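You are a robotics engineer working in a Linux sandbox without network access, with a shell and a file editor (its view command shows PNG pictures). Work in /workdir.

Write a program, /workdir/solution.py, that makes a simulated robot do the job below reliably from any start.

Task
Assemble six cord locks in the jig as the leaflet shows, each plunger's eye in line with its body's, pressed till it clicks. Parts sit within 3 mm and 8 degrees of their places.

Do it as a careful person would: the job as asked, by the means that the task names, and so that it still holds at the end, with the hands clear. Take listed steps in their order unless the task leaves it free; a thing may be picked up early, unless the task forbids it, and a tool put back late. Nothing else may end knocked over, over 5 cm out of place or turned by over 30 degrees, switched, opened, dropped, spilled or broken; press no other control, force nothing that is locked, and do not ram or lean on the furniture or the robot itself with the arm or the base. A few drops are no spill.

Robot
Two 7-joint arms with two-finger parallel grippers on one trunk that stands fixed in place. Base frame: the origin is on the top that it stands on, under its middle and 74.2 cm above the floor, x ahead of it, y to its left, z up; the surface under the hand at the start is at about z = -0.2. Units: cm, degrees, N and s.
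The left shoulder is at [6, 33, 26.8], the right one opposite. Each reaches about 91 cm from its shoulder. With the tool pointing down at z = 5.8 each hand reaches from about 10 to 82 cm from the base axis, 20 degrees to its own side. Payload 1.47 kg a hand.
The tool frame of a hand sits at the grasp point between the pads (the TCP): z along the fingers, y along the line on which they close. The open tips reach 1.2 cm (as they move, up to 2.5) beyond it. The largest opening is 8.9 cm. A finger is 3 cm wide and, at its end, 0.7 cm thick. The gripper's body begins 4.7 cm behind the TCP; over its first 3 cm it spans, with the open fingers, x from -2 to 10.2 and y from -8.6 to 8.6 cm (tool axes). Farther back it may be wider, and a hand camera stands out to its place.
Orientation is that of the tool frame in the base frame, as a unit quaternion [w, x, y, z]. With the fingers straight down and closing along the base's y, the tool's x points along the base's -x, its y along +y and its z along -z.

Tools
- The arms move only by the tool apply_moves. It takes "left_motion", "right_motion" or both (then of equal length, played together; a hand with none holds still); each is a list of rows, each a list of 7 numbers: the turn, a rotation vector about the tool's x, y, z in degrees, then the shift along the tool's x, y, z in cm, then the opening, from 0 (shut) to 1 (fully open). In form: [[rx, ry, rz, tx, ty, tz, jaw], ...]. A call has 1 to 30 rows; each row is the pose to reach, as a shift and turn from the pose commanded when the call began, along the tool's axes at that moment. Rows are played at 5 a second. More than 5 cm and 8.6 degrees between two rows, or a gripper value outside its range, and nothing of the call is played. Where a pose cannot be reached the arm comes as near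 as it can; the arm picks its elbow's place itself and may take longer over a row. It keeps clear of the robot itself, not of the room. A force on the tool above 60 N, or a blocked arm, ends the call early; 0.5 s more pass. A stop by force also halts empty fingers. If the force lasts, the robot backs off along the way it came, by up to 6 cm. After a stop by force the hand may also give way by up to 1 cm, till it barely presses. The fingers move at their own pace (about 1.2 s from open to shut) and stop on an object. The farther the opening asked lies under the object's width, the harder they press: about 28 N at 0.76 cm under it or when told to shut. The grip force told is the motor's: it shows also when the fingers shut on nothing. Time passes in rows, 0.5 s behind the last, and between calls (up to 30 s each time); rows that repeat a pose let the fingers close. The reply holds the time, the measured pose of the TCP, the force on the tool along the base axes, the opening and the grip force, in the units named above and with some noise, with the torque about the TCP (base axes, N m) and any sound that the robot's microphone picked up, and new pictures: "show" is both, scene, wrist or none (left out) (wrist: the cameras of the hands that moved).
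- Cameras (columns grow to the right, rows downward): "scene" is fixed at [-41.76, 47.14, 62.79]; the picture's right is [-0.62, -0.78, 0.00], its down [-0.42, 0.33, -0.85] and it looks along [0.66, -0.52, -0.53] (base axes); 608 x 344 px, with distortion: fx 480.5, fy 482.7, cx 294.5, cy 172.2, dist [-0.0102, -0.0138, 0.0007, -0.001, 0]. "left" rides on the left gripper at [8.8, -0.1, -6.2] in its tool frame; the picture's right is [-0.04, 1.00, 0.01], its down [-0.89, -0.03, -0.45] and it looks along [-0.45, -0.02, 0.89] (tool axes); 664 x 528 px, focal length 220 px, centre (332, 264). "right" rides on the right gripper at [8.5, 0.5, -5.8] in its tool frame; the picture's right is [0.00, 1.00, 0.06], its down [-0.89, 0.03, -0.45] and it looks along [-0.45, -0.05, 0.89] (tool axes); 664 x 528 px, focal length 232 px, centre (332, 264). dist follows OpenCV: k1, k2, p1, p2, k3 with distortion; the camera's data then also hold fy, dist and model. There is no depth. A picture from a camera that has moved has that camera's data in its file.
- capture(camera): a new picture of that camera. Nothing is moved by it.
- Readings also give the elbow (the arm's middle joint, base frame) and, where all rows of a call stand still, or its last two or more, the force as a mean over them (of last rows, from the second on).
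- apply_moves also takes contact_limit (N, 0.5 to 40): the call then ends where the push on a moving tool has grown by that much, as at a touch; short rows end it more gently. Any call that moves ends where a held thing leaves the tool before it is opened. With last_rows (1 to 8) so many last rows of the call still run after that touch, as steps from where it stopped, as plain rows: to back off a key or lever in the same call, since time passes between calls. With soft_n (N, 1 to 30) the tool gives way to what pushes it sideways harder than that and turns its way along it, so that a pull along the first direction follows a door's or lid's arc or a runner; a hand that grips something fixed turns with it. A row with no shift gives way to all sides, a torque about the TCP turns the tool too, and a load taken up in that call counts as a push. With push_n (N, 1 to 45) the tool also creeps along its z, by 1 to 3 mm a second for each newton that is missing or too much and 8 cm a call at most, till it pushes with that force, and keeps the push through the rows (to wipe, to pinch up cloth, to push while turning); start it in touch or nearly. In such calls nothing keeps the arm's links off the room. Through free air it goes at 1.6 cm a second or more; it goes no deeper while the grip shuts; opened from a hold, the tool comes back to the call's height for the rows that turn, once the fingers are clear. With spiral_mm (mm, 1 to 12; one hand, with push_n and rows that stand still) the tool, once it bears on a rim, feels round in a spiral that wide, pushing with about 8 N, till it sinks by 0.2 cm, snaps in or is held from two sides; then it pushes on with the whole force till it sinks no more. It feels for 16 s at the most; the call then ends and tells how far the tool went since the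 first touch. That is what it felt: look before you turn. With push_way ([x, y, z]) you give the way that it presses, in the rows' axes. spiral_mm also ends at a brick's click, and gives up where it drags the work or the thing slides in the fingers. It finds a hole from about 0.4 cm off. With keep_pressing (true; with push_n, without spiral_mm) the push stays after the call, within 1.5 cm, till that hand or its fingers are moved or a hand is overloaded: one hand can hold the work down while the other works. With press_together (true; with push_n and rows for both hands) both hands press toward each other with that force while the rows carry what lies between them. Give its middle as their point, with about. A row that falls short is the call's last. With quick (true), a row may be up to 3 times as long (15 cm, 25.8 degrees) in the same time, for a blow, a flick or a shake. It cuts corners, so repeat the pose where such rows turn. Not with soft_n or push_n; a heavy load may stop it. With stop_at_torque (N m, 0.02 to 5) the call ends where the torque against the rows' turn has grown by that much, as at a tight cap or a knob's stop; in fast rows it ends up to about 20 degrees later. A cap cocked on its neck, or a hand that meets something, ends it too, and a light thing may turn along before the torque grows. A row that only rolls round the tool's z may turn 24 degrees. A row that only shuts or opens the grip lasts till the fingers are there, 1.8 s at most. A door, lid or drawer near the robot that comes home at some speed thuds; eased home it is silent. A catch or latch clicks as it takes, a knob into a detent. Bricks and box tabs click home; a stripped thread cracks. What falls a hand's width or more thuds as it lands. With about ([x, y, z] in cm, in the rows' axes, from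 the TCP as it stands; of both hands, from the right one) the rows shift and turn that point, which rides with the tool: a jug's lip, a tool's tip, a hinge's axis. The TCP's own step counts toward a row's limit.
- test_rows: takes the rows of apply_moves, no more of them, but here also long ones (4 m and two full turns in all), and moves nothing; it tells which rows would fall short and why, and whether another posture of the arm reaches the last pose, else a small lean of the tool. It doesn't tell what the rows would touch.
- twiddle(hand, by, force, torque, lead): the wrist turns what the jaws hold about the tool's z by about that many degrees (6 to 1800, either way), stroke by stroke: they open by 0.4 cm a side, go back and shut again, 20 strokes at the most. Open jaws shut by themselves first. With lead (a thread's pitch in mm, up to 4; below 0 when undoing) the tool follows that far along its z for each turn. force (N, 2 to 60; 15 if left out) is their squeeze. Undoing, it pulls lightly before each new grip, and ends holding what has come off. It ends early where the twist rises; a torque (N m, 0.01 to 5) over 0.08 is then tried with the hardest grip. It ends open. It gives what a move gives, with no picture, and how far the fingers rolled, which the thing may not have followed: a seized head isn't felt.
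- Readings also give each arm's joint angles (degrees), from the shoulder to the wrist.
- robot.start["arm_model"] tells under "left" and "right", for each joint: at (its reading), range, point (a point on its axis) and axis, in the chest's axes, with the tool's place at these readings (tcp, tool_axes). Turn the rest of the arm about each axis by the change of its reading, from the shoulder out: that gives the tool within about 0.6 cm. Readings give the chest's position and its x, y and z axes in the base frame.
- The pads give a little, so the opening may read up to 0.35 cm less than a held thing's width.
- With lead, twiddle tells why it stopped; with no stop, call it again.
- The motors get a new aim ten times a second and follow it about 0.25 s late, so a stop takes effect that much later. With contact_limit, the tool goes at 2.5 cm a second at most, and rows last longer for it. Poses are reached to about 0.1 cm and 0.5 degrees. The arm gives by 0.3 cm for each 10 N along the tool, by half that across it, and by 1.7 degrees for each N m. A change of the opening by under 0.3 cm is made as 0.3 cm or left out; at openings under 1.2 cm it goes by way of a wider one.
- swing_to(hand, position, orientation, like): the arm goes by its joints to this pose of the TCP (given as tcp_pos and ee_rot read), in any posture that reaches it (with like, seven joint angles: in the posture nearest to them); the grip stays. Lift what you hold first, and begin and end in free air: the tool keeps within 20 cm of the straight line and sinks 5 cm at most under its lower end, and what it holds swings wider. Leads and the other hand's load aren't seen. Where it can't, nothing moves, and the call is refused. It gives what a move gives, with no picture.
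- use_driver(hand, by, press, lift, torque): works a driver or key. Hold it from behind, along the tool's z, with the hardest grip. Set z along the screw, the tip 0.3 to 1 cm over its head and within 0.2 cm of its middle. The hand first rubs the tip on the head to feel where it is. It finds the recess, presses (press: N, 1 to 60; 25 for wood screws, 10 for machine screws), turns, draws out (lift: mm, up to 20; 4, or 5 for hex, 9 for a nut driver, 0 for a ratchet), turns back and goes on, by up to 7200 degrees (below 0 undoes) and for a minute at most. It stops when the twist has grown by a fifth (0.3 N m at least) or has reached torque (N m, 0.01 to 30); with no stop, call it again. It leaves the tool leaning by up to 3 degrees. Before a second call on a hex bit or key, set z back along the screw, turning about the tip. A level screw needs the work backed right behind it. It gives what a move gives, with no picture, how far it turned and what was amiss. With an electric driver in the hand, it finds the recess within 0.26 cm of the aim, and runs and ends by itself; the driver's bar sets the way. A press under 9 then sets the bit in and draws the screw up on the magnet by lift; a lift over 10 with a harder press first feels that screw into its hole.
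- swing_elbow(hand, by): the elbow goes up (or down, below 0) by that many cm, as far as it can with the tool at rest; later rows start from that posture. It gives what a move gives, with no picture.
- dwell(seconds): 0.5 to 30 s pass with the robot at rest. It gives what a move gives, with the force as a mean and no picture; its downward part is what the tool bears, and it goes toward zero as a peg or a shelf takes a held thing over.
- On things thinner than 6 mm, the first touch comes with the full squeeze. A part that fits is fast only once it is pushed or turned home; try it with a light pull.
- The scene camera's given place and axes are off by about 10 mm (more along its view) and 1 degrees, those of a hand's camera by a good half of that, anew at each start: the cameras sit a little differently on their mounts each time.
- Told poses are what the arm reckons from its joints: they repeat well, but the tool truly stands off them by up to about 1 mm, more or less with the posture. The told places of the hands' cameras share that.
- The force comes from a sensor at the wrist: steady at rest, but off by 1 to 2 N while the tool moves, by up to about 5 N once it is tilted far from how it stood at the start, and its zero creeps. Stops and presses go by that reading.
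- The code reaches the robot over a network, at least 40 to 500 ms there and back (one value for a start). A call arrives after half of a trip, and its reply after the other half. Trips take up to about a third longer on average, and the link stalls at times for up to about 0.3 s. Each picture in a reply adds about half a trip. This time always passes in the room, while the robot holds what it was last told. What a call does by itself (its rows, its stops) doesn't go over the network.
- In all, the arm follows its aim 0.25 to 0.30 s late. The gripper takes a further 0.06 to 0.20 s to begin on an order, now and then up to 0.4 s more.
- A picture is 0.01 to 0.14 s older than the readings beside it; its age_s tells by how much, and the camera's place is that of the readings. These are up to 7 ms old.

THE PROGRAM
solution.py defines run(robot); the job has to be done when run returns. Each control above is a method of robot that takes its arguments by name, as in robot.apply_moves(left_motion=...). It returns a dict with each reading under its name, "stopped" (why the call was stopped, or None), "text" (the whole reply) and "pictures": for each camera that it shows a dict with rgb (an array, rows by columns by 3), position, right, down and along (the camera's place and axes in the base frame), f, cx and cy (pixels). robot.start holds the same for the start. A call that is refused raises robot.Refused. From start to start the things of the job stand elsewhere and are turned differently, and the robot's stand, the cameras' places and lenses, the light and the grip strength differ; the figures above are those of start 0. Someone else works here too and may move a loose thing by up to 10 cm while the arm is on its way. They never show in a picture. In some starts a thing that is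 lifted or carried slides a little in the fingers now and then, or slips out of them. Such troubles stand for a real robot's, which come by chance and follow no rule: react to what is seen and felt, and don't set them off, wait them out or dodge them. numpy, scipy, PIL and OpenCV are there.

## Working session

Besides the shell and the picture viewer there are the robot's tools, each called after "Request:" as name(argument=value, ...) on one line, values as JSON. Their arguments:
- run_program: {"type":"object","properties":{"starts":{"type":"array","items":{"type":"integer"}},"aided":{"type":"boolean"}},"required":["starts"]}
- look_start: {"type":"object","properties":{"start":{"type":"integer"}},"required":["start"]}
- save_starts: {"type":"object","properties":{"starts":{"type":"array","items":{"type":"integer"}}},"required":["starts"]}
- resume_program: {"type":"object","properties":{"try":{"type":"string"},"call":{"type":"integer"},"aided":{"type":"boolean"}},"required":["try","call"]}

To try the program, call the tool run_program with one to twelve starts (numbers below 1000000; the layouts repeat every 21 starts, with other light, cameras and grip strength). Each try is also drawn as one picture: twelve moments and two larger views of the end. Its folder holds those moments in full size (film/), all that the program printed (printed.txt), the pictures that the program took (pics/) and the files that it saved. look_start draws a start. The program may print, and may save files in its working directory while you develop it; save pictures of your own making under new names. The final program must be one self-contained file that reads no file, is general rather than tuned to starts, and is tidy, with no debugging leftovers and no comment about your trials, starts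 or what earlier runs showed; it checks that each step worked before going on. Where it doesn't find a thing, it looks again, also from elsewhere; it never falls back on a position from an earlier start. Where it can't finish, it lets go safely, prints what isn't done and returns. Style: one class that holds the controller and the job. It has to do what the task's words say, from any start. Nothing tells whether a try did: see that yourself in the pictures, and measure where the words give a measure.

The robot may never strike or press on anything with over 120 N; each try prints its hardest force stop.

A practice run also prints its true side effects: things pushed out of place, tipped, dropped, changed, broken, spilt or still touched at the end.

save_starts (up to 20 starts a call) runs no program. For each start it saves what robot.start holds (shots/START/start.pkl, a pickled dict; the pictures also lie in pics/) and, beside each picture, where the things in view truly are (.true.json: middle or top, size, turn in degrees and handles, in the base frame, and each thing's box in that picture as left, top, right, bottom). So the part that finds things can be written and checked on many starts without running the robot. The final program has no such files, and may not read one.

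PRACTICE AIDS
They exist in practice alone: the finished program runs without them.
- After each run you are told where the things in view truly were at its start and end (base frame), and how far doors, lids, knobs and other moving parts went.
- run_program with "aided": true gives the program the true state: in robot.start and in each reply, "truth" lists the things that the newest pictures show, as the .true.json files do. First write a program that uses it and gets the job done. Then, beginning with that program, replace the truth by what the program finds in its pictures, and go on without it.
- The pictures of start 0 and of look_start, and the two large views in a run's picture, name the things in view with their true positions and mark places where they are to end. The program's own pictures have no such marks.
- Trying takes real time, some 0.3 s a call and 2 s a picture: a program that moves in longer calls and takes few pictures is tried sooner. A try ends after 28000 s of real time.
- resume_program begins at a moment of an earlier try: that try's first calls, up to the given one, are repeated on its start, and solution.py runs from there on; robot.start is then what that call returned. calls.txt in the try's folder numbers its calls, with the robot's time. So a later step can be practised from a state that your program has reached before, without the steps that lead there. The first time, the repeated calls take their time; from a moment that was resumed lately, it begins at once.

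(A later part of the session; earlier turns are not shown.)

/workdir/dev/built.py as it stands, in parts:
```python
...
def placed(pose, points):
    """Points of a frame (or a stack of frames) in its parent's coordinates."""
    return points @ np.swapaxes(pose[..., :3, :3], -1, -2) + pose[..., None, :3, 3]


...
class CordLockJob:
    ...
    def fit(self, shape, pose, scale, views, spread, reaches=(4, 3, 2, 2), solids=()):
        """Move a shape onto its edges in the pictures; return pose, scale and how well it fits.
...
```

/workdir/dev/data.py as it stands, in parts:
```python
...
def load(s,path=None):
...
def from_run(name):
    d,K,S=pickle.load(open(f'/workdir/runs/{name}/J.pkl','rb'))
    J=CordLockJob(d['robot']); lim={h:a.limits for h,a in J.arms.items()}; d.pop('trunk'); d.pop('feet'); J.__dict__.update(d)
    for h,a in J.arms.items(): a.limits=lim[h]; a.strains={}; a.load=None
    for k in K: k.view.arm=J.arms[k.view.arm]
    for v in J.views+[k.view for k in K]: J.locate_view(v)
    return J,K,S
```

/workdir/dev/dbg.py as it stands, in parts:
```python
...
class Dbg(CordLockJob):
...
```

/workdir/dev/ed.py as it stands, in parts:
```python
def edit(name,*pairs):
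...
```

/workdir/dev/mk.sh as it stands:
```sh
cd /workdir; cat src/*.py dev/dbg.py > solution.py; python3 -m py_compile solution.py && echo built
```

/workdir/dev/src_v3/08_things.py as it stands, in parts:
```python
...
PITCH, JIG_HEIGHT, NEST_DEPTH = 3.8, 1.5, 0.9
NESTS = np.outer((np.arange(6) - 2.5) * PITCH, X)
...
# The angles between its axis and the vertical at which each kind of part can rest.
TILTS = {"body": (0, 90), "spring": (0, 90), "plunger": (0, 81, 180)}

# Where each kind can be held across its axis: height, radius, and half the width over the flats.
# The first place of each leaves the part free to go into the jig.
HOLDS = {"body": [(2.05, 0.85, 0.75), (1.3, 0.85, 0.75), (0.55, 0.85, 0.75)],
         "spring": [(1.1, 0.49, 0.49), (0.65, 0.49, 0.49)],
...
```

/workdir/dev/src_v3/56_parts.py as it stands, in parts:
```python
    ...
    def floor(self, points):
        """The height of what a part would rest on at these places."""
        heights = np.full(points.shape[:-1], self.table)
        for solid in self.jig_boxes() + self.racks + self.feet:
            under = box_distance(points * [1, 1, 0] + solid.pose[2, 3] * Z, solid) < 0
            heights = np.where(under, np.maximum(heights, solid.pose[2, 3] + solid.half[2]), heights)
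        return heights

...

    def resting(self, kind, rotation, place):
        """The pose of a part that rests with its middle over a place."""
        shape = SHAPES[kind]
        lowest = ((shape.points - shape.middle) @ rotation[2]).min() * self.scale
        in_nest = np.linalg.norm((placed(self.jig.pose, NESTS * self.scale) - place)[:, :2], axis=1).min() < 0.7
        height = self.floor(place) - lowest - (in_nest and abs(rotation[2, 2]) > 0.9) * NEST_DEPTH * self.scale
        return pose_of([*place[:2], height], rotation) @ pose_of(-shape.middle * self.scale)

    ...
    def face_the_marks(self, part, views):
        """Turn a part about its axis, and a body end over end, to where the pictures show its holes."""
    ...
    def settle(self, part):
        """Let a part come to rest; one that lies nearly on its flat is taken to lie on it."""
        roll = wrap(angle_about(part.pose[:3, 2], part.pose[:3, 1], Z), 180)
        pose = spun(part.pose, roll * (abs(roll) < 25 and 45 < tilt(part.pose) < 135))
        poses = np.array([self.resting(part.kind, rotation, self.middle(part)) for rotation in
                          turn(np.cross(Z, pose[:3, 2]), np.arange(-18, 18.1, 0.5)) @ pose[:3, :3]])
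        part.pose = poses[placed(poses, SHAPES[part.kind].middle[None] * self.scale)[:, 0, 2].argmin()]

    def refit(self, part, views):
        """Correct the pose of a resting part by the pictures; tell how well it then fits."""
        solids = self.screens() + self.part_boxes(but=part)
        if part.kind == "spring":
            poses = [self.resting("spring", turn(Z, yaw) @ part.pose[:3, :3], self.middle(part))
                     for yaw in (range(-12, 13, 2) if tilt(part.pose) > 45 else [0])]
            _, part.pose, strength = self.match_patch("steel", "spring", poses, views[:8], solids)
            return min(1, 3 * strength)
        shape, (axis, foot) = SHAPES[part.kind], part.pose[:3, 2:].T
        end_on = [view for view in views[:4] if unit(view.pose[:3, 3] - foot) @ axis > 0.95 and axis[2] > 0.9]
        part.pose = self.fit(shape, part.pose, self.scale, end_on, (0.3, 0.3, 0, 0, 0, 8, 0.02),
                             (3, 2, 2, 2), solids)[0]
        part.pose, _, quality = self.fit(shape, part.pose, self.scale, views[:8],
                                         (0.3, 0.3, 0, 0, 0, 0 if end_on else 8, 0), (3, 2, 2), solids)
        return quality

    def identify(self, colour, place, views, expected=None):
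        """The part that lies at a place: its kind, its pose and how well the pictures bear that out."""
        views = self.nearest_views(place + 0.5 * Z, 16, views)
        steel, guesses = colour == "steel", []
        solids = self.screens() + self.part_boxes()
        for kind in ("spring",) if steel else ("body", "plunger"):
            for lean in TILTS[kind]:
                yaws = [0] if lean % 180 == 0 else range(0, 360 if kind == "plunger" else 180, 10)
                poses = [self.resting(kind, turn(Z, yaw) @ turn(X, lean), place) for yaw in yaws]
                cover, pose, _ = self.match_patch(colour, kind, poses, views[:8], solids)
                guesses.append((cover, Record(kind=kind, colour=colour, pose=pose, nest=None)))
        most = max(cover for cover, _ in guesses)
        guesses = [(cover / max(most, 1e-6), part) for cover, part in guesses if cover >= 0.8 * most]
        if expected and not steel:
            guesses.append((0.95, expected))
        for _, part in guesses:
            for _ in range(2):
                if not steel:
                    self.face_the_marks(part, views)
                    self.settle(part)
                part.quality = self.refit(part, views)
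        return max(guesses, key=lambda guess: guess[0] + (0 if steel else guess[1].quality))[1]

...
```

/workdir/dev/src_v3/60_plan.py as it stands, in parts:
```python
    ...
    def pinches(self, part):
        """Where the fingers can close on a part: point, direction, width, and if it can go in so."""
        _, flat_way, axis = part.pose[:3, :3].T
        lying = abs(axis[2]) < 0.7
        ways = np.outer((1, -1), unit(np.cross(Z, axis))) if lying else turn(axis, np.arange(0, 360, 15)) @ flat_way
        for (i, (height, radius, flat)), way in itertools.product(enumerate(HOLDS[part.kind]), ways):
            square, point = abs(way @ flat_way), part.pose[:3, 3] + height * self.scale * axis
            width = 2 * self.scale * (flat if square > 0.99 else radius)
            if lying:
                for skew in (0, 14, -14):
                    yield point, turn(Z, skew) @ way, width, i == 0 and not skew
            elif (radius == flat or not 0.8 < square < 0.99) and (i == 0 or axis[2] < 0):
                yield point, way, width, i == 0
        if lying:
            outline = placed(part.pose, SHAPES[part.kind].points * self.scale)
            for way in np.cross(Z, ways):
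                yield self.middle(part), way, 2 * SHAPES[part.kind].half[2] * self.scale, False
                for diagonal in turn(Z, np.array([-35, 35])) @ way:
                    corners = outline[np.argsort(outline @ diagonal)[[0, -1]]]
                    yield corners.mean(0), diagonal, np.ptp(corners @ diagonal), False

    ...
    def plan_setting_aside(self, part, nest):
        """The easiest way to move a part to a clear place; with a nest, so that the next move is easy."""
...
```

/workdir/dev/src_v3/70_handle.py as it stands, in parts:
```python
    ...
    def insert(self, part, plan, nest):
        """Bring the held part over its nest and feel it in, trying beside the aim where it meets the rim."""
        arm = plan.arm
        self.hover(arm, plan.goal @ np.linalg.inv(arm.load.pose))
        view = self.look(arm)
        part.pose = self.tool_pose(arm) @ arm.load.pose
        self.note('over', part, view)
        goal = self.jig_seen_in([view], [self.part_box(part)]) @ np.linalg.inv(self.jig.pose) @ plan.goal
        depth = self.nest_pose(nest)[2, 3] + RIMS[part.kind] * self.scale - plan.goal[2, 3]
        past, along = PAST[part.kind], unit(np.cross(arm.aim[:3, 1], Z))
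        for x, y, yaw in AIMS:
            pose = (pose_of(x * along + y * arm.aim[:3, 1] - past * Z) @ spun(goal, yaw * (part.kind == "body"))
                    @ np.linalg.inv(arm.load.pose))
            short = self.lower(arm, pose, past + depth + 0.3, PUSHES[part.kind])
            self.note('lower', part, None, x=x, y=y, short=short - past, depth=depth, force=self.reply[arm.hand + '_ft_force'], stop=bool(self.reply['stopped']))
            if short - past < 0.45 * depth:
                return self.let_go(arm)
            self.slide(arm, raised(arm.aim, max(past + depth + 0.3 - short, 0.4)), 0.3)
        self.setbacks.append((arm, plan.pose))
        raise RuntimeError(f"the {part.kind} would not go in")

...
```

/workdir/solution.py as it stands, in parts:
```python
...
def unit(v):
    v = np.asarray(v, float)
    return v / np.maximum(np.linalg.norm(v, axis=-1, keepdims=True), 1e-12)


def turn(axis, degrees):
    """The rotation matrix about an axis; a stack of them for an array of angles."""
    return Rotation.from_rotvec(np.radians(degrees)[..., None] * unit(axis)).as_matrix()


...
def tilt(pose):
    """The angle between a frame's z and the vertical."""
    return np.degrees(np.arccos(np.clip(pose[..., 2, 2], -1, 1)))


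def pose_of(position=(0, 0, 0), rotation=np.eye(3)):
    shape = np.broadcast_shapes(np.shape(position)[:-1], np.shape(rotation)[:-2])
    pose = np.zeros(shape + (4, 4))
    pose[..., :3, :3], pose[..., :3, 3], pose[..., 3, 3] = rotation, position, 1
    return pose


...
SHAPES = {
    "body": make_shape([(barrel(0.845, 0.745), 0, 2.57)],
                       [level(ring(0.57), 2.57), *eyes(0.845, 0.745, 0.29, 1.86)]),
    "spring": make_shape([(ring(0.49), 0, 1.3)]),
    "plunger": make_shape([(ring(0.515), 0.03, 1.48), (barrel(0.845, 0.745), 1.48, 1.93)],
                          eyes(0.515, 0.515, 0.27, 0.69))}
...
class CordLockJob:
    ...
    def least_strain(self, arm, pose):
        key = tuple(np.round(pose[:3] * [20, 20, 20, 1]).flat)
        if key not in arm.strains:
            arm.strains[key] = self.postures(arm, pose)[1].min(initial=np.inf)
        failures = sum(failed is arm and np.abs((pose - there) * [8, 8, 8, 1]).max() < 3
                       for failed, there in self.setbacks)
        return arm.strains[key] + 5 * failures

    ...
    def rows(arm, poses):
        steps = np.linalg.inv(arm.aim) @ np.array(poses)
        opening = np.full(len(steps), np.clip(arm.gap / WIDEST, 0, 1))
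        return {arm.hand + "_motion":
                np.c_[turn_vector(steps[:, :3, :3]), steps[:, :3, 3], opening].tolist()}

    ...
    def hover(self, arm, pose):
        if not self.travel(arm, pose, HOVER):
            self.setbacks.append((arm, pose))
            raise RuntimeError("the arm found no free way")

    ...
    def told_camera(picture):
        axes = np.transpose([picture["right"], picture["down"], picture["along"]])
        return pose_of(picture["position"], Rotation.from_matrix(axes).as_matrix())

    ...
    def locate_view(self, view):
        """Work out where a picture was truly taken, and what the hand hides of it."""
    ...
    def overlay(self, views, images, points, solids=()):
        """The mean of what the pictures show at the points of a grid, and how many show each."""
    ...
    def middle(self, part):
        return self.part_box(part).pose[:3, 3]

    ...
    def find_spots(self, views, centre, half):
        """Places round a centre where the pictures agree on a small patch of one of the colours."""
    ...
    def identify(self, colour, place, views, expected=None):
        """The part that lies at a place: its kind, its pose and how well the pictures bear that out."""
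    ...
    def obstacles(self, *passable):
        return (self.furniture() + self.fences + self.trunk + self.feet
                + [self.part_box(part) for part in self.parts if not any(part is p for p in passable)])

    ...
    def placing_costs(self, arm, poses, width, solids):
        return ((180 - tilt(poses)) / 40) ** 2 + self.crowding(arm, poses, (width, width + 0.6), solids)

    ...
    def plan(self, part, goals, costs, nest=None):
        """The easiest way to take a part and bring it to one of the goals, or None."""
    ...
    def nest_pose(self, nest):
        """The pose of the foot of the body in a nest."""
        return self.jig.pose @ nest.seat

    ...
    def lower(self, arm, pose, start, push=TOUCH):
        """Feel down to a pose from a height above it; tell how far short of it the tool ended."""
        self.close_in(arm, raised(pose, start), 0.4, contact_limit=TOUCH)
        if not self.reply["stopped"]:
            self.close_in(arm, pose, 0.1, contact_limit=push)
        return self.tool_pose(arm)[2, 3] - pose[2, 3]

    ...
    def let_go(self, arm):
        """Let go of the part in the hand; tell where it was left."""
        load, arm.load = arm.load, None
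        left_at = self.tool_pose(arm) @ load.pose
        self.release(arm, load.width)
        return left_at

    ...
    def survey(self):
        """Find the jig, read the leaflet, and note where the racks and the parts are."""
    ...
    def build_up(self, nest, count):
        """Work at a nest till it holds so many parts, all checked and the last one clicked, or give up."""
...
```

```bash
cd /workdir && cmp solution.py dev/final_v3.py && echo "solution = v3"; rm -rf dev/src_v3; cp -r src dev/src_v3; cat dev/harness.py | head -30; cat dev/ed.py; grep -h -B3 -A5 "lower .* body .*short=0.38" runs/0[345]*/log.txt | cut -c1-200
cat > dev/t66.py <<'EOF'
exec(open('/workdir/dev/data.py').read())
import json,time
J,K,S=from_run('050_start48944')
for a in J.arms.values(): a.errors[6:]=0
def view(n):
    p=glob.glob(f'/workdir/runs/049_start48944/pics/{n}_*.png')[0]; j=json.load(open(p[:-4]+'.json'))
    v=Record(arm=J.arms[p[:-4].split('_')[-1]],rgb=np.ascontiguousarray(cv2.imread(p)[...,::-1]),f=j['f'],centre=np.array([j['cx'],j['cy']])-.5,told=J.told_camera(j),joints=np.zeros(7),gap=2.3)
    J.locate_view(v); return v
nest=J.nests[2]; c=J.nest_pose(nest)[:3,3]; rows=[]
for g in ([201,204,206],[211,217,219,228,230],[234,237,239,243,245],[327,331,333,337,339],[418,420,422,424],[447,449,451],[459,461,463,465],[469,471,473]):
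    V=[view(n) for n in g]; J.parts=[n.parts[0] for n in J.nests[:2]]
    sp=[s for s in J.find_spots(V,c,(5,5)) if s.colour=='yellow']
    t=time.time(); p=J.identify('yellow',sp[0].place,V)
    print(g,'spot',(sp[0].place-c).round(2),round(sp[0].score,2),p.kind,'q',round(p.quality,2),'tilt',round(tilt(p.pose)),'mid',(J.middle(p)-c).round(2),'axis',p.pose[:3,2].round(2),round(time.time()-t,1),'s')
    rows.append(np.hstack([overlay(J,v,SHAPES[p.kind],p.pose,J.scale,half=36,zoom=3,gain=1) for v in V[:3]]))
cv2.imwrite('/workdir/pics/t66.png',np.vstack([np.hstack(rows[i:i+2]) for i in range(0,8,2)])[...,::-1])
EOF
python3 dev/t66.py
```

```text
solution = v3
exec(open('/workdir/dev/common.py').read())
_src=''.join(open(f).read() for f in sorted(glob.glob('/workdir/src/*.py')))
open('/workdir/dev/built.py','w').write(_src)
sys.path.insert(0,'/workdir/dev')
from built import *
def old_views(J,V):
    out=[]
    for v in V:
        h=v['hand']; q=np.roll(Rotation.from_matrix(v['tool'][:3,:3]).as_quat(),1)
        J.reply=dict(J.reply); J.reply.update({h+'_tcp_pos':v['tool'][:3,3],h+'_ee_rot':q,h+'_joint angles':v['q'],h+'_finger_gap':v.get('gap',8.89)})
        w=J.make_view(J.arms[h],v['pic']); w.truth=v.get('truth'); w.tag=v.get('tag'); out.append(w)
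    return out
def edit(name,*pairs):
    p=name if name.startswith('/') else '/workdir/src/'+name; s=open(p).read()
    for a,b in pairs:
        if isinstance(a,tuple):
            i=s.index(a[0]); j=s.index(a[1],i+1) if a[1] else len(s); s=s[:i]+b+s[j:]
        else:
            assert a in s,(name,a)
            s=s.replace(a,b)
    open(p,'w').write(s)
#190 393s plan red body [ 32.3 -23.2   1. ] right cost 0.6 lean 0/0 camz 0.0 open 0.9 load [ 0.  -0.   4.2] goal [27.9  -5.09  0.32] 
#194 405s hover red body [ 32.3 -23.2   1. ] err [ 0.03 -0.04 -0.08] tilt 0/0 dyaw 0.2 jigyaw -3.4 quality=0.59 moved=0.1
#200 416s over red body [27.8 -5.2  5.1] err [ 0.04 -0.09 -0.08] tilt 0/0 dyaw 0.2 jigyaw -0.4 
#202 421s lower red body [27.8 -5.2  5.1]  x=0.0 y=0.0 short=0.38 depth=0.92 force=[-0.4  0.1  0.2] stop=True
#211 434s exam red body [27.9 -5.2  1.6] err [-0.02 -0.06 -0.05] tilt 1/0 dyaw -2.4 jigyaw 0.6 quality=0.6
#219 449s inspect yellow body [ 44.6 -32.3   1. ] err [ 0.04 -0.03 -0.08] tilt 0/0 dyaw -0.3 jigyaw -9.4 quality=0.61 spot=1.0
#219 449s plan yellow body [ 44.6 -32.3   1. ] right cost 0.2 lean 0/0 camz 0.0 open 0.9 load [ 0.  -0.   4.2] goal [27.99 -8.99  0.32] 
#221 457s hover yellow body [ 44.6 -32.3   1. ] err [ 0.04 -0.03 -0.08] tilt 0/0 dyaw -0.3 jigyaw -9.4 quality=0.77 moved=0.04
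#227 470s over yellow body [28.  -9.   5.1] err [ 0.02  0.03 -0.03] tilt 0/0 dyaw -0.4 jigyaw 0.6 
[201, 204, 206] spot [ 0.01 -0.25  1.5 ] 1.07 plunger q 0.25 tilt 0 mid [-0.04 -0.15  0.95] axis [0. 0. 1.] 0.7 s
[211, 217, 219, 228, 230] spot [ 0.3  -0.18  1.5 ] 1.06 plunger q 0.24 tilt 0 mid [ 0.21 -0.21  0.95] axis [0. 0. 1.] 0.8 s
[234, 237, 239, 243, 245] spot [ 0.45 -0.14  1.5 ] 1.06 plunger q 0.26 tilt 81 mid [ 0.49 -0.2   1.57] axis [-0.98 -0.14  0.16] 1.0 s
[327, 331, 333, 337, 339] spot [0.41 0.   1.5 ] 1.23 body q 0.33 tilt 90 mid [ 0.48 -0.18  1.74] axis [ 0.96 -0.29  0.  ] 0.8 s
[418, 420, 422, 424] spot [ 0.6 -0.1  1.5] 1.29 body q 0.24 tilt 90 mid [ 0.69 -0.2   1.65] axis [ 0.91 -0.41  0.  ] 0.7 s
[447, 449, 451] spot [ 0.45 -0.14  1.5 ] 1.26 body q 0.25 tilt 90 mid [ 0.59 -0.14  1.74] axis [ 0.85 -0.53  0.  ] 0.7 s
[459, 461, 463, 465] spot [ 0.45 -0.14  1.5 ] 1.41 body q 0.36 tilt 90 mid [ 0.62 -0.22  1.74] axis [ 0.99 -0.16  0.  ] 0.7 s
[469, 471, 473] spot [ 0.6 -0.1  1.5] 1.21 body q 0.32 tilt 90 mid [ 0.54 -0.16  1.65] axis [ 1.   -0.08  0.  ] 0.5 s
```

```bash
cd /workdir && python3 - <<'EOF'
exec(open('dev/ed.py').read())
edit('08_things.py',('''TILTS = {"body": (0, 90), "spring": (0, 90), "plunger": (0, 81, 180)}
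''','''TILTS = {"body": (0, 90), "spring": (0, 90), "plunger": (0, 81, 180)}

# Further such angles, for a part that is caught askew in the mouth of a nest.
COCKED = {"body": (20, 40, 60), "spring": (), "plunger": (25, 50, 110, 135, 160)}
'''))
edit('56_parts.py',
('''    def resting(self, kind, rotation, place):''','''    def off_nests(self, place):
        """The level distance from a place to the middle of the nearest nest."""
        return np.linalg.norm((placed(self.jig.pose, NESTS * self.scale) - place)[:, :2], axis=1).min()

    def resting(self, kind, rotation, place):'''),
('''        in_nest = np.linalg.norm((placed(self.jig.pose, NESTS * self.scale) - place)[:, :2], axis=1).min() < 0.7
        height = self.floor(place) - lowest - (in_nest and abs(rotation[2, 2]) > 0.9) * NEST_DEPTH * self.scale
''','''        sunk = (self.off_nests(place) < 0.7) * rotation[2, 2] ** 2 * NEST_DEPTH * self.scale
        height = self.floor(place) - lowest - sunk
'''),
('''        shape, (axis, foot) = SHAPES[part.kind], part.pose[:3, 2:].T
''','''        shape, (axis, foot) = SHAPES[part.kind], part.pose[:3, 2:].T
        if self.off_nests(self.middle(part)) < 1.2:
            part.pose = self.fit(shape, part.pose, self.scale, views[:8], (0.4, 0.4, 0.4, 12, 12, 12, 0),
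                                 (6, 4, 3, 2, 2), solids)[0]
'''),
('''            for lean in TILTS[kind]:
                yaws = [0] if lean % 180 == 0 else range(0, 360 if kind == "plunger" else 180, 10)
''','''            for lean in TILTS[kind] + (COCKED[kind] if self.off_nests(place) < 1.2 else ()):
                yaws = [0] if lean % 180 == 0 else range(0, 180 if lean == 90 else 360, 10)
'''),
('''                    self.face_the_marks(part, views)
                    self.settle(part)
''','''                    self.face_the_marks(part, views)
                    if self.off_nests(self.middle(part)) > 1.2:
                        self.settle(part)
'''))
EOF
python3 dev/t66.py
```

```text
[201, 204, 206] spot [ 0.01 -0.25  1.5 ] 1.07 body q 0.63 tilt 32 mid [ 0.39 -0.26  1.77] axis [ 0.45 -0.29  0.84] 2.3 s
[211, 217, 219, 228, 230] spot [ 0.3  -0.18  1.5 ] 1.06 body q 0.56 tilt 32 mid [ 0.39 -0.23  1.78] axis [ 0.45 -0.29  0.85] 3.0 s
[234, 237, 239, 243, 245] spot [ 0.45 -0.14  1.5 ] 1.06 body q 0.71 tilt 31 mid [ 0.4  -0.26  1.81] axis [ 0.45 -0.27  0.85] 3.6 s
[327, 331, 333, 337, 339] spot [0.41 0.   1.5 ] 1.23 body q 0.62 tilt 68 mid [ 0.52 -0.16  1.65] axis [ 0.85 -0.36  0.38] 3.1 s
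[418, 420, 422, 424] spot [ 0.6 -0.1  1.5] 1.29 body q 0.56 tilt 64 mid [ 0.56 -0.17  1.58] axis [ 0.85 -0.28  0.44] 2.9 s
[447, 449, 451] spot [ 0.45 -0.14  1.5 ] 1.26 body q 0.55 tilt 62 mid [ 0.56 -0.2   1.6 ] axis [ 0.85 -0.26  0.47] 2.6 s
[459, 461, 463, 465] spot [ 0.45 -0.14  1.5 ] 1.41 body q 0.59 tilt 60 mid [ 0.57 -0.2   1.67] axis [ 0.83 -0.25  0.5 ] 3.0 s
[469, 471, 473] spot [ 0.6 -0.1  1.5] 1.21 body q 0.61 tilt 60 mid [ 0.57 -0.19  1.67] axis [ 0.82 -0.26  0.51] 1.7 s
```

View /workdir/pics/t66.png

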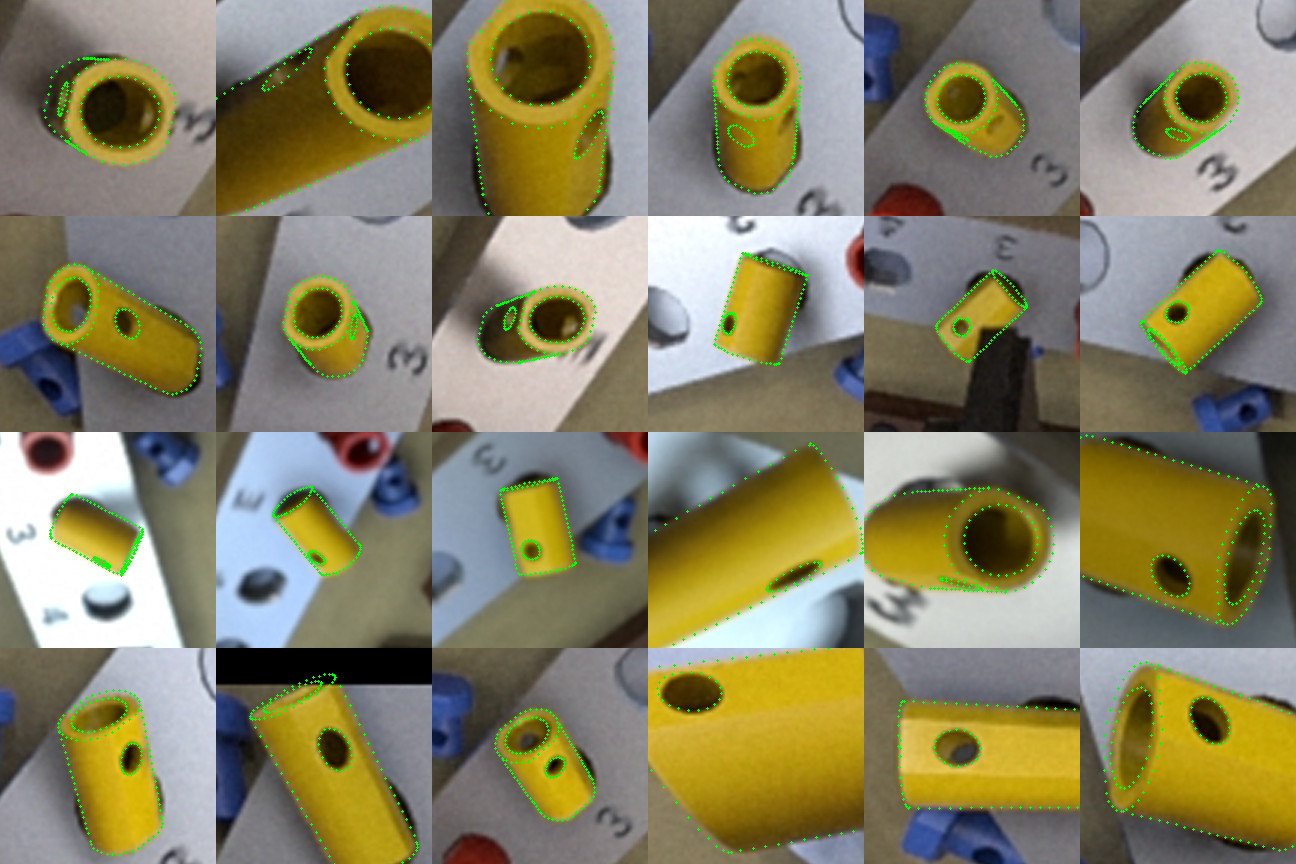

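```bash
cd /workdir && python3 - <<'EOF'
exec(open('dev/ed.py').read())
edit('60_plan.py',('''        if lying:
            outline = placed(''','''        if abs(axis[2]) < 0.3:
            outline = placed('''))
edit('70_handle.py',('''            if short - past < 0.45 * depth:''','''            if short < min(0.3, past + 0.45 * depth):'''))
s=open('dev/t66.py').read()
s=s.replace("    rows.append(","""    J.parts.append(p); pl=J.plan_setting_aside(p,None)
    print('    plan',pl and (pl.arm.hand,round(pl.cost,1),'lean',round(180-tilt(pl.grip.pose)),'way',pl.grip.pose[:3,1].round(2),'w',round(pl.grip.width,2),'tip',(pl.grip.hold@[0,0,2.5,1])[:3].round(2),'goal tilt',round(tilt(pl.goal))))
    rows.append(""")
open('dev/t66.py','w').write(s)
EOF
cat > dev/t67.py <<'EOF'
exec(open('/workdir/dev/data.py').read())
import time
rows=[]
for d in sorted(glob.glob('/workdir/runs/0[345]*/J.pkl')):
    name=d.split('/')[-2]
    if name<'036': continue
    if int(name.split('start')[1])%21!=12: continue
    J,K,S=from_run(name); c=J.nest_pose(J.nests[0])[:3,3]
    G={}
    for k in K:
        if k.tag=='inspect' and k.kind!='spring' and J.off_nests(J.middle(k))<2: G.setdefault(k.call,[]).append(k)
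    for call,g in list(G.items())[:2]:
      for V in (J.views,[k.view for k in g]):
        k=g[0]; J.parts=k.parts
        sp=[s for s in J.find_spots(V,J.middle(k),(4,4)) if s.colour==k.colour]
        t=time.time(); p=J.identify(k.colour,sp[0].place,V); t=time.time()-t
        J.parts=k.parts+[p]; pl=J.plan_setting_aside(p,None)
        print(name,call,len(V),p.kind,'q',round(p.quality,2),'was',round(k.info['quality'],2),'tilt',round(tilt(p.pose)),'was',round(tilt(k.pose)),'true',k.truth and k.truth['tilt'],'mid',J.middle(p).round(2),'was',J.middle(k).round(2),k.truth and k.truth['centre'],round(t,1),'s')
        print('    plan',pl and (pl.arm.hand,round(pl.cost,1),'lean',round(180-tilt(pl.grip.pose)),'way',pl.grip.pose[:3,1].round(2),'w',round(pl.grip.width,2),'tip',(pl.grip.hold@[0,0,2.5,1])[:3].round(2),'goal tilt',round(tilt(pl.goal))))
      rows.append(np.hstack([overlay(J,v,SHAPES[p.kind],p.pose,J.scale,half=36,zoom=3,gain=1) for v in V[:3]]))
cv2.imwrite('/workdir/pics/t67.png',np.vstack(rows)[...,::-1])
EOF
(python3 dev/t66.py | grep plan) & python3 dev/t67.py > /tmp/t67.txt 2>&1; wait; cat /tmp/t67.txt
```

```text
    plan ('left', 1.2, 'lean', 4, 'way', array([0.43, 0.9 , 0.07]), 'w', 1.71, 'tip', array([-0.15, -0.15,  1.72]), 'goal tilt', 32)
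    plan ('right', 0.0, 'lean', 5, 'way', array([-0.64, -0.76,  0.08]), 'w', 1.71, 'tip', array([ 0.05, -0.2 ,  1.72]), 'goal tilt', 32)
    plan ('left', 1.1, 'lean', 3, 'way', array([0.43, 0.9 , 0.05]), 'w', 1.71, 'tip', array([-0.15, -0.15,  1.72]), 'goal tilt', 31)
    plan ('right', 0.1, 'lean', 8, 'way', array([-0.39, -0.92,  0.  ]), 'w', 1.71, 'tip', array([-0.22, -0.27,  1.86]), 'goal tilt', 68)
    plan ('right', 0.1, 'lean', 8, 'way', array([0.31, 0.95, 0.  ]), 'w', 1.71, 'tip', array([-0.22, -0.25,  1.84]), 'goal tilt', 64)
    plan ('right', 0.1, 'lean', 8, 'way', array([0.29, 0.96, 0.  ]), 'w', 1.71, 'tip', array([-0.2 , -0.25,  1.83]), 'goal tilt', 62)
    plan ('right', 0.1, 'lean', 8, 'way', array([0.29, 0.96, 0.  ]), 'w', 1.71, 'tip', array([-0.19, -0.26,  1.82]), 'goal tilt', 60)
    plan ('right', 0.1, 'lean', 8, 'way', array([0.3 , 0.95, 0.  ]), 'w', 1.71, 'tip', array([-0.19, -0.25,  1.81]), 'goal tilt', 60)
Traceback (most recent call last):
  File "/workdir/dev/t67.py", line 8, in <module>
    J,K,S=from_run(name); c=J.nest_pose(J.nests[0])[:3,3]
                                        ~~~~~~~^^^
IndexError: list index out of range
```

```bash
cd /workdir && sed -i 's/; c=J.nest_pose(J.nests\[0\])\[:3,3\]//' dev/t67.py && python3 dev/t67.py
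```

```text
043_start7362 93 39 plunger q 0.65 was 0.69 tilt 1 was 0 true 0 mid [25.18  7.69  0.55] was [25.19  7.65  0.57] [25.2, 7.7, 0.6] 7.0 s
    plan ('right', 0.3, 'lean', 0, 'way', array([ 0.98, -0.2 ,  0.  ]), 'w', 1.71, 'tip', array([-0.  ,  0.01,  1.35]), 'goal tilt', 1)
043_start7362 93 3 plunger q 0.71 was 0.69 tilt 1 was 0 true 0 mid [25.21  7.65  0.56] was [25.19  7.65  0.57] [25.2, 7.7, 0.6] 2.3 s
    plan ('right', 0.3, 'lean', 0, 'way', array([0.45, 0.89, 0.  ]), 'w', 1.51, 'tip', array([ 0.  , -0.  ,  1.35]), 'goal tilt', 1)
046_start25212 99 40 plunger q 0.66 was 0.73 tilt 1 was 0 true 0 mid [25.2   7.64  0.61] was [25.22  7.67  0.57] [25.2, 7.7, 0.6] 6.5 s
    plan ('right', 0.3, 'lean', 0, 'way', array([ 0.95,  0.32, -0.  ]), 'w', 1.71, 'tip', array([-0.  ,  0.  ,  1.35]), 'goal tilt', 1)
046_start25212 99 3 plunger q 0.77 was 0.73 tilt 1 was 0 true 0 mid [25.22  7.67  0.58] was [25.22  7.67  0.57] [25.2, 7.7, 0.6] 2.4 s
    plan ('right', 0.3, 'lean', 0, 'way', array([ 0.32, -0.95,  0.  ]), 'w', 1.71, 'tip', array([0.  , 0.  , 1.35]), 'goal tilt', 1)
047_start25212 98 39 plunger q 0.69 was 0.75 tilt 1 was 0 true 0 mid [25.17  7.67  0.62] was [25.19  7.66  0.61] [25.2, 7.7, 0.6] 6.7 s
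    plan ('right', 0.3, 'lean', 0, 'way', array([0.45, 0.89, 0.01]), 'w', 1.51, 'tip', array([-0.01, -0.  ,  1.35]), 'goal tilt', 1)
047_start25212 98 3 plunger q 0.79 was 0.75 tilt 1 was 0 true 0 mid [25.19  7.65  0.61] was [25.19  7.66  0.61] [25.2, 7.7, 0.6] 2.3 s
    plan ('right', 0.3, 'lean', 0, 'way', array([0.95, 0.32, 0.  ]), 'w', 1.71, 'tip', array([ 0.  , -0.  ,  1.35]), 'goal tilt', 1)
```

View /workdir/pics/t67.png

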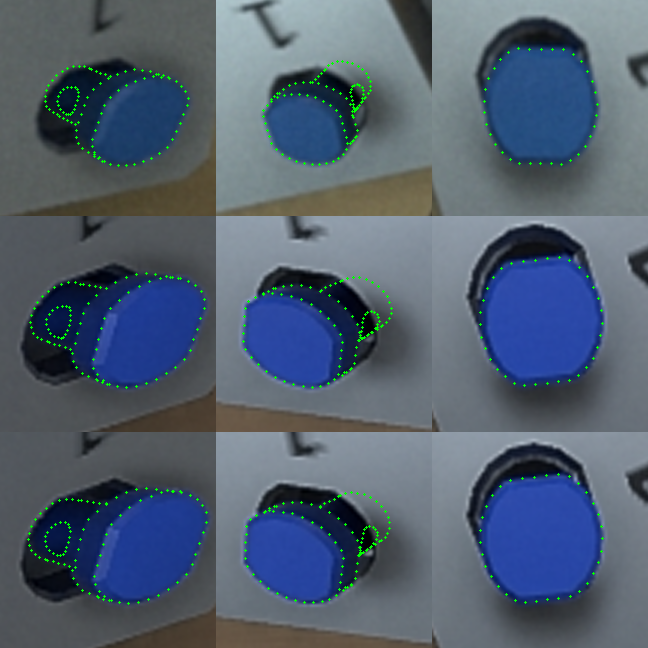

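```bash
cd /workdir && cat > dev/x5.py <<'EOF'

_insert = Dbg.insert
def insert(J, part, plan, nest):
    if not hasattr(J, 'todo'):
        J.rng = np.random.default_rng(int(J.scale * 1e3))
        J.todo = dict(zip(J.rng.permutation(5)[:3] + 1, ((28, 1.85, .42), (40, 1.85, .5), (58, 1.75, .6))))
    if part.kind == 'body' and nest.number in J.todo:
        lean, z, off = J.todo.pop(nest.number); arm = plan.arm
        straight = plan.goal @ np.linalg.inv(arm.load.pose); best = None
        for sign in (1, -1):
            R = turn(straight[:3, 1], sign * lean) @ plan.goal[:3, :3]
            goal = pose_of(plan.goal[:3, 3] + J.scale * (z * Z + off * unit(R[:, 2] * [1, 1, 0])), R) @ pose_of(-SHAPES['body'].middle * J.scale)
            pose = goal @ np.linalg.inv(arm.load.pose)
            cost = J.least_strain(arm, pose) + J.placing_costs(arm, pose[None], arm.load.width, J.obstacles())[0]
            if np.isfinite(cost) and (best is None or cost < best[0]): best = cost, pose
        if best:
            J.hover(arm, best[1]); J.lower(arm, best[1], 1.0); J.let_go(arm)
            print('INJECTED cocked body', nest.number, lean)
            return plan.goal
    return _insert(J, part, plan, nest)
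Dbg.insert = insert
def assemble(J):
    J.survey()
    for nest in J.nests:
        J.build_up(nest, 1)
Dbg.assemble = assemble
EOF
sh dev/mk.sh && cat dev/x5.py >> solution.py && python3 -m py_compile solution.py
```

```text
built
```

Request:
run_program(starts=[48944,25212,15754,30030], aided=true)

```text
start 48944: the program ran to its end; ended at 937 s after 428 calls; force stops 0; side effects: none; picture: runs/051_start48944/film.png
truly, at the start (base frame, cm): cord lock body middle [38.1, -38.8, 1.2], turned -1.0 degrees; small spring middle [43.7, -43.2, 0.6], turned -177.0 degrees; cord lock body middle [48.1, -18.1, 1.2], turned 129.0 degrees; small spring middle [27.1, -21.8, 0.6], turned 74.0 degrees; cord lock body middle [29.0, -50.3, 1.2], turned 104.0 degrees; small spring middle [51.1, -24.2, 0.6], turned -92.0 degrees; cord lock body middle [22.9, -20.4, 1.2], turned 127.0 degrees; small spring middle [45.8, -9.0, 0.6], turned -25.0 degrees; cord lock body middle [34.2, -38.7, 1.2], turned 2.0 degrees; small spring middle [43.3, -46.8, 0.6], turned 141.0 degrees; cord lock body middle [41.2, -54.3, 1.2], turned -31.0 degrees; small spring middle [22.8, -34.7, 0.6], turned 0.0 degrees; loose plunger middle [27.9, -24.9, 0.6], turned -36.0 degrees; loose plunger middle [29.3, 0.1, 0.6], turned -22.0 degrees; loose plunger middle [47.4, 2.9, 0.6], turned -51.0 degrees; loose plunger middle [42.3, -2.8, 0.6], turned 140.0 degrees
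truly, at the end (base frame, cm): cord lock body middle [34.2, -24.0, 1.8], turned -76.0 degrees; small spring middle [43.7, -43.2, 0.6], turned -177.0 degrees; cord lock body middle [31.3, -13.0, 1.8], turned 105.0 degrees; small spring middle [27.1, -21.8, 0.6], turned 74.0 degrees; cord lock body middle [33.2, -20.4, 1.8], turned 104.0 degrees; cord lock body middle [32.3, -16.7, 1.8], turned -76.0 degrees; cord lock body middle [30.4, -9.3, 1.8], turned 104.0 degrees; small spring middle [43.3, -46.8, 0.6], turned 141.0 degrees; cord lock body middle [35.2, -27.8, 1.8], turned -75.0 degrees; small spring middle [22.8, -34.7, 0.6], turned 0.0 degrees; loose plunger middle [27.9, -24.9, 0.6], turned -36.0 degrees; loose plunger middle [29.3, 0.1, 0.6], turned -22.0 degrees; loose plunger middle [47.4, 2.9, 0.6], turned -51.0 degrees; loose plunger middle [42.3, -2.8, 0.6], turned 140.0 degrees; loose plunger middle [35.2, -14.6, 0.6], turned 50.0 degrees; loose plunger middle [17.4, -25.6, 0.6], turned 37.0 degrees
cpu 163 clicked 0 refused 2 / 25 mishaps 3

start 25212: the program ran to its end; ended at 1120 s after 440 calls; force stops 0; side effects: none; picture: runs/051_start25212/film.png
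truly, at the start (base frame, cm): cord lock body middle [14.8, -1.9, 0.3], turned -102.0 degrees; small spring middle [25.5, -8.5, -0.3], turned -170.0 degrees; cord lock body middle [5.5, -9.3, 0.3], turned 14.0 degrees; cord lock body middle [34.9, -9.2, 0.3], turned -177.0 degrees; cord lock body middle [20.9, -38.3, 0.3], turned 154.0 degrees; cord lock body middle [36.2, -33.7, 0.3], turned -63.0 degrees; cord lock body middle [22.5, -26.8, 0.3], turned -35.0 degrees; loose plunger middle [17.4, -15.2, -0.3], turned 86.0 degrees; loose plunger middle [34.7, -21.6, -0.3], turned 167.0 degrees; loose plunger middle [24.0, -13.8, -0.3], turned 123.0 degrees; loose plunger middle [33.4, 25.2, -0.3], turned -30.0 degrees; loose plunger middle [25.2, 7.7, 0.6], turned -27.0 degrees; loose plunger middle [41.2, 1.5, -0.3], turned -88.0 degrees; leaflet middle [54.1, -8.6, 12.4], turned -107.0 degrees; plunger rack middle [34.1, 3.9, 1.2], turned -102.0 degrees; stock box middle [64.6, 19.4, 2.0], turned -111.0 degrees
truly, at the end (base frame, cm): cord lock body middle [25.1, 7.4, 0.9], turned -102.0 degrees; small spring middle [25.5, -8.5, -0.3], turned -170.0 degrees; cord lock body middle [24.4, 3.7, 0.9], turned 78.0 degrees; small spring middle [-0.5, -19.2, -0.3], turned -162.0 degrees; cord lock body middle [22.8, -3.8, 0.9], turned -103.0 degrees; small spring middle [10.0, -25.7, -0.3], turned 67.0 degrees; cord lock body middle [23.6, 0.0, 0.9], turned 78.0 degrees; small spring middle [18.8, -18.9, -0.3], turned 1.0 degrees; cord lock body middle [22.0, -7.5, 0.9], turned -101.0 degrees; small spring middle [8.1, -15.1, -0.3], turned 123.0 degrees; cord lock body middle [21.2, -11.3, 0.9], turned 78.0 degrees; loose plunger middle [17.4, -15.2, -0.3],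 turned 86.0 degrees; loose plunger middle [34.7, -21.6, -0.3], turned 167.0 degrees; loose plunger middle [24.0, -13.8, -0.3], turned 123.0 degrees; loose plunger middle [41.2, 1.5, -0.3], turned -88.0 degrees; spring rack middle [29.0, -20.5, -0.3], turned -102.0 degrees
cpu 179 clicked 0 refused 0 / 31 mishaps 3

start 15754: the program ran to its end; ended at 1243 s after 473 calls; force stops 0; side effects: none; picture: runs/051_start15754/film.png
truly, at the start (base frame, cm): cord lock body middle [17.4, -50.7, 0.8], turned -41.0 degrees; small spring middle [24.7, -31.1, 0.2], turned -77.0 degrees; cord lock body middle [38.1, -47.6, 0.8], turned -109.0 degrees; small spring middle [47.8, -31.0, 0.2], turned -163.0 degrees; cord lock body middle [16.7, -31.5, 0.8], turned 54.0 degrees; cord lock body middle [25.9, -53.6, 0.8], turned -5.0 degrees; cord lock body middle [45.1, -56.8, 0.8], turned -118.0 degrees; small spring middle [35.7, -34.5, 0.2], turned 150.0 degrees; cord lock body middle [48.0, -48.8, 0.8], turned -125.0 degrees; small spring middle [38.0, -58.9, 0.2], turned 125.0 degrees; loose plunger middle [35.6, -1.3, 0.2], turned -32.0 degrees; loose plunger middle [15.9, -26.1, 0.2], turned 29.0 degrees; loose plunger middle [24.4, -16.6, 0.2], turned -109.0 degrees; loose plunger middle [44.4, -11.9, 0.2], turned 79.0 degrees; loose plunger middle [16.0, -10.4, 0.2], turned 38.0 degrees; loose plunger middle [23.0, -51.8, 0.2], turned -160.0 degrees
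truly, at the end (base frame, cm): 
cpu 237 clicked 0 refused 0 / 35 mishaps 3

start 30030: the program ran to its end; ended at 1074 s after 455 calls; force stops 0; side effects: none; picture: runs/051_start30030/film.png
truly, at the start (base frame, cm): cord lock body middle [34.3, -27.5, 1.1], turned -164.0 degrees; small spring middle [26.9, 27.7, 0.4], turned 83.0 degrees; cord lock body middle [16.0, 11.2, 1.1], turned 127.0 degrees; cord lock body middle [8.3, -6.9, 1.1], turned -130.0 degrees; cord lock body middle [2.6, 9.6, 1.1], turned 50.0 degrees; cord lock body middle [44.3, -16.5, 1.1], turned 9.0 degrees; small spring middle [41.4, 13.8, 0.4], turned -4.0 degrees; cord lock body middle [26.2, -21.4, 1.1], turned 176.0 degrees; loose plunger middle [28.2, -1.9, 0.4], turned 166.0 degrees; loose plunger middle [18.6, 31.4, 0.4], turned 150.0 degrees; loose plunger middle [12.4, 6.0, 0.4], turned 107.0 degrees; loose plunger middle [33.9, 8.8, 0.4], turned 128.0 degrees; loose plunger middle [25.7, 37.5, 0.4], turned 139.0 degrees; loose plunger middle [19.8, -12.4, 0.4], turned 97.0 degrees; spring rack middle [34.2, -5.9, 1.9], turned -92.0 degrees; leaflet middle [56.1, 7.2, 14.1], turned -83.0 degrees
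truly, at the end (base frame, cm): cord lock body middle [24.7, 6.5, 1.6], turned -88.0 degrees; small spring middle [26.9, 27.7, 0.4], turned 83.0 degrees; cord lock body middle [25.1, 2.7, 1.6], turned 94.0 degrees; small spring middle [19.7, -2.4, 0.4], turned 29.0 degrees; cord lock body middle [24.4, 10.2, 1.6], turned -82.0 degrees; cord lock body middle [24.0, 13.9, 1.6], turned -85.0 degrees; cord lock body middle [23.4, 21.3, 1.6], turned -85.0 degrees; cord lock body middle [23.8, 17.6, 1.6], turned 95.0 degrees; small spring middle [17.0, 4.5, 0.4], turned -68.0 degrees; loose plunger middle [28.2, -1.9, 0.4], turned 166.0 degrees; loose plunger middle [18.6, 31.4, 0.4], turned 150.0 degrees; loose plunger middle [12.4, 6.0, 0.4], turned 107.0 degrees; loose plunger middle [33.9, 8.8, 0.4], turned 128.0 degrees; loose plunger middle [25.7, 37.5, 0.4], turned 139.0 degrees; loose plunger middle [19.8, -12.4, 0.4], turned 97.0 degrees; spring rack middle [34.2, -5.9, 1.9], turned -92.0 degrees
cpu 194 clicked 0 refused 0 / 31 mishaps 3
```

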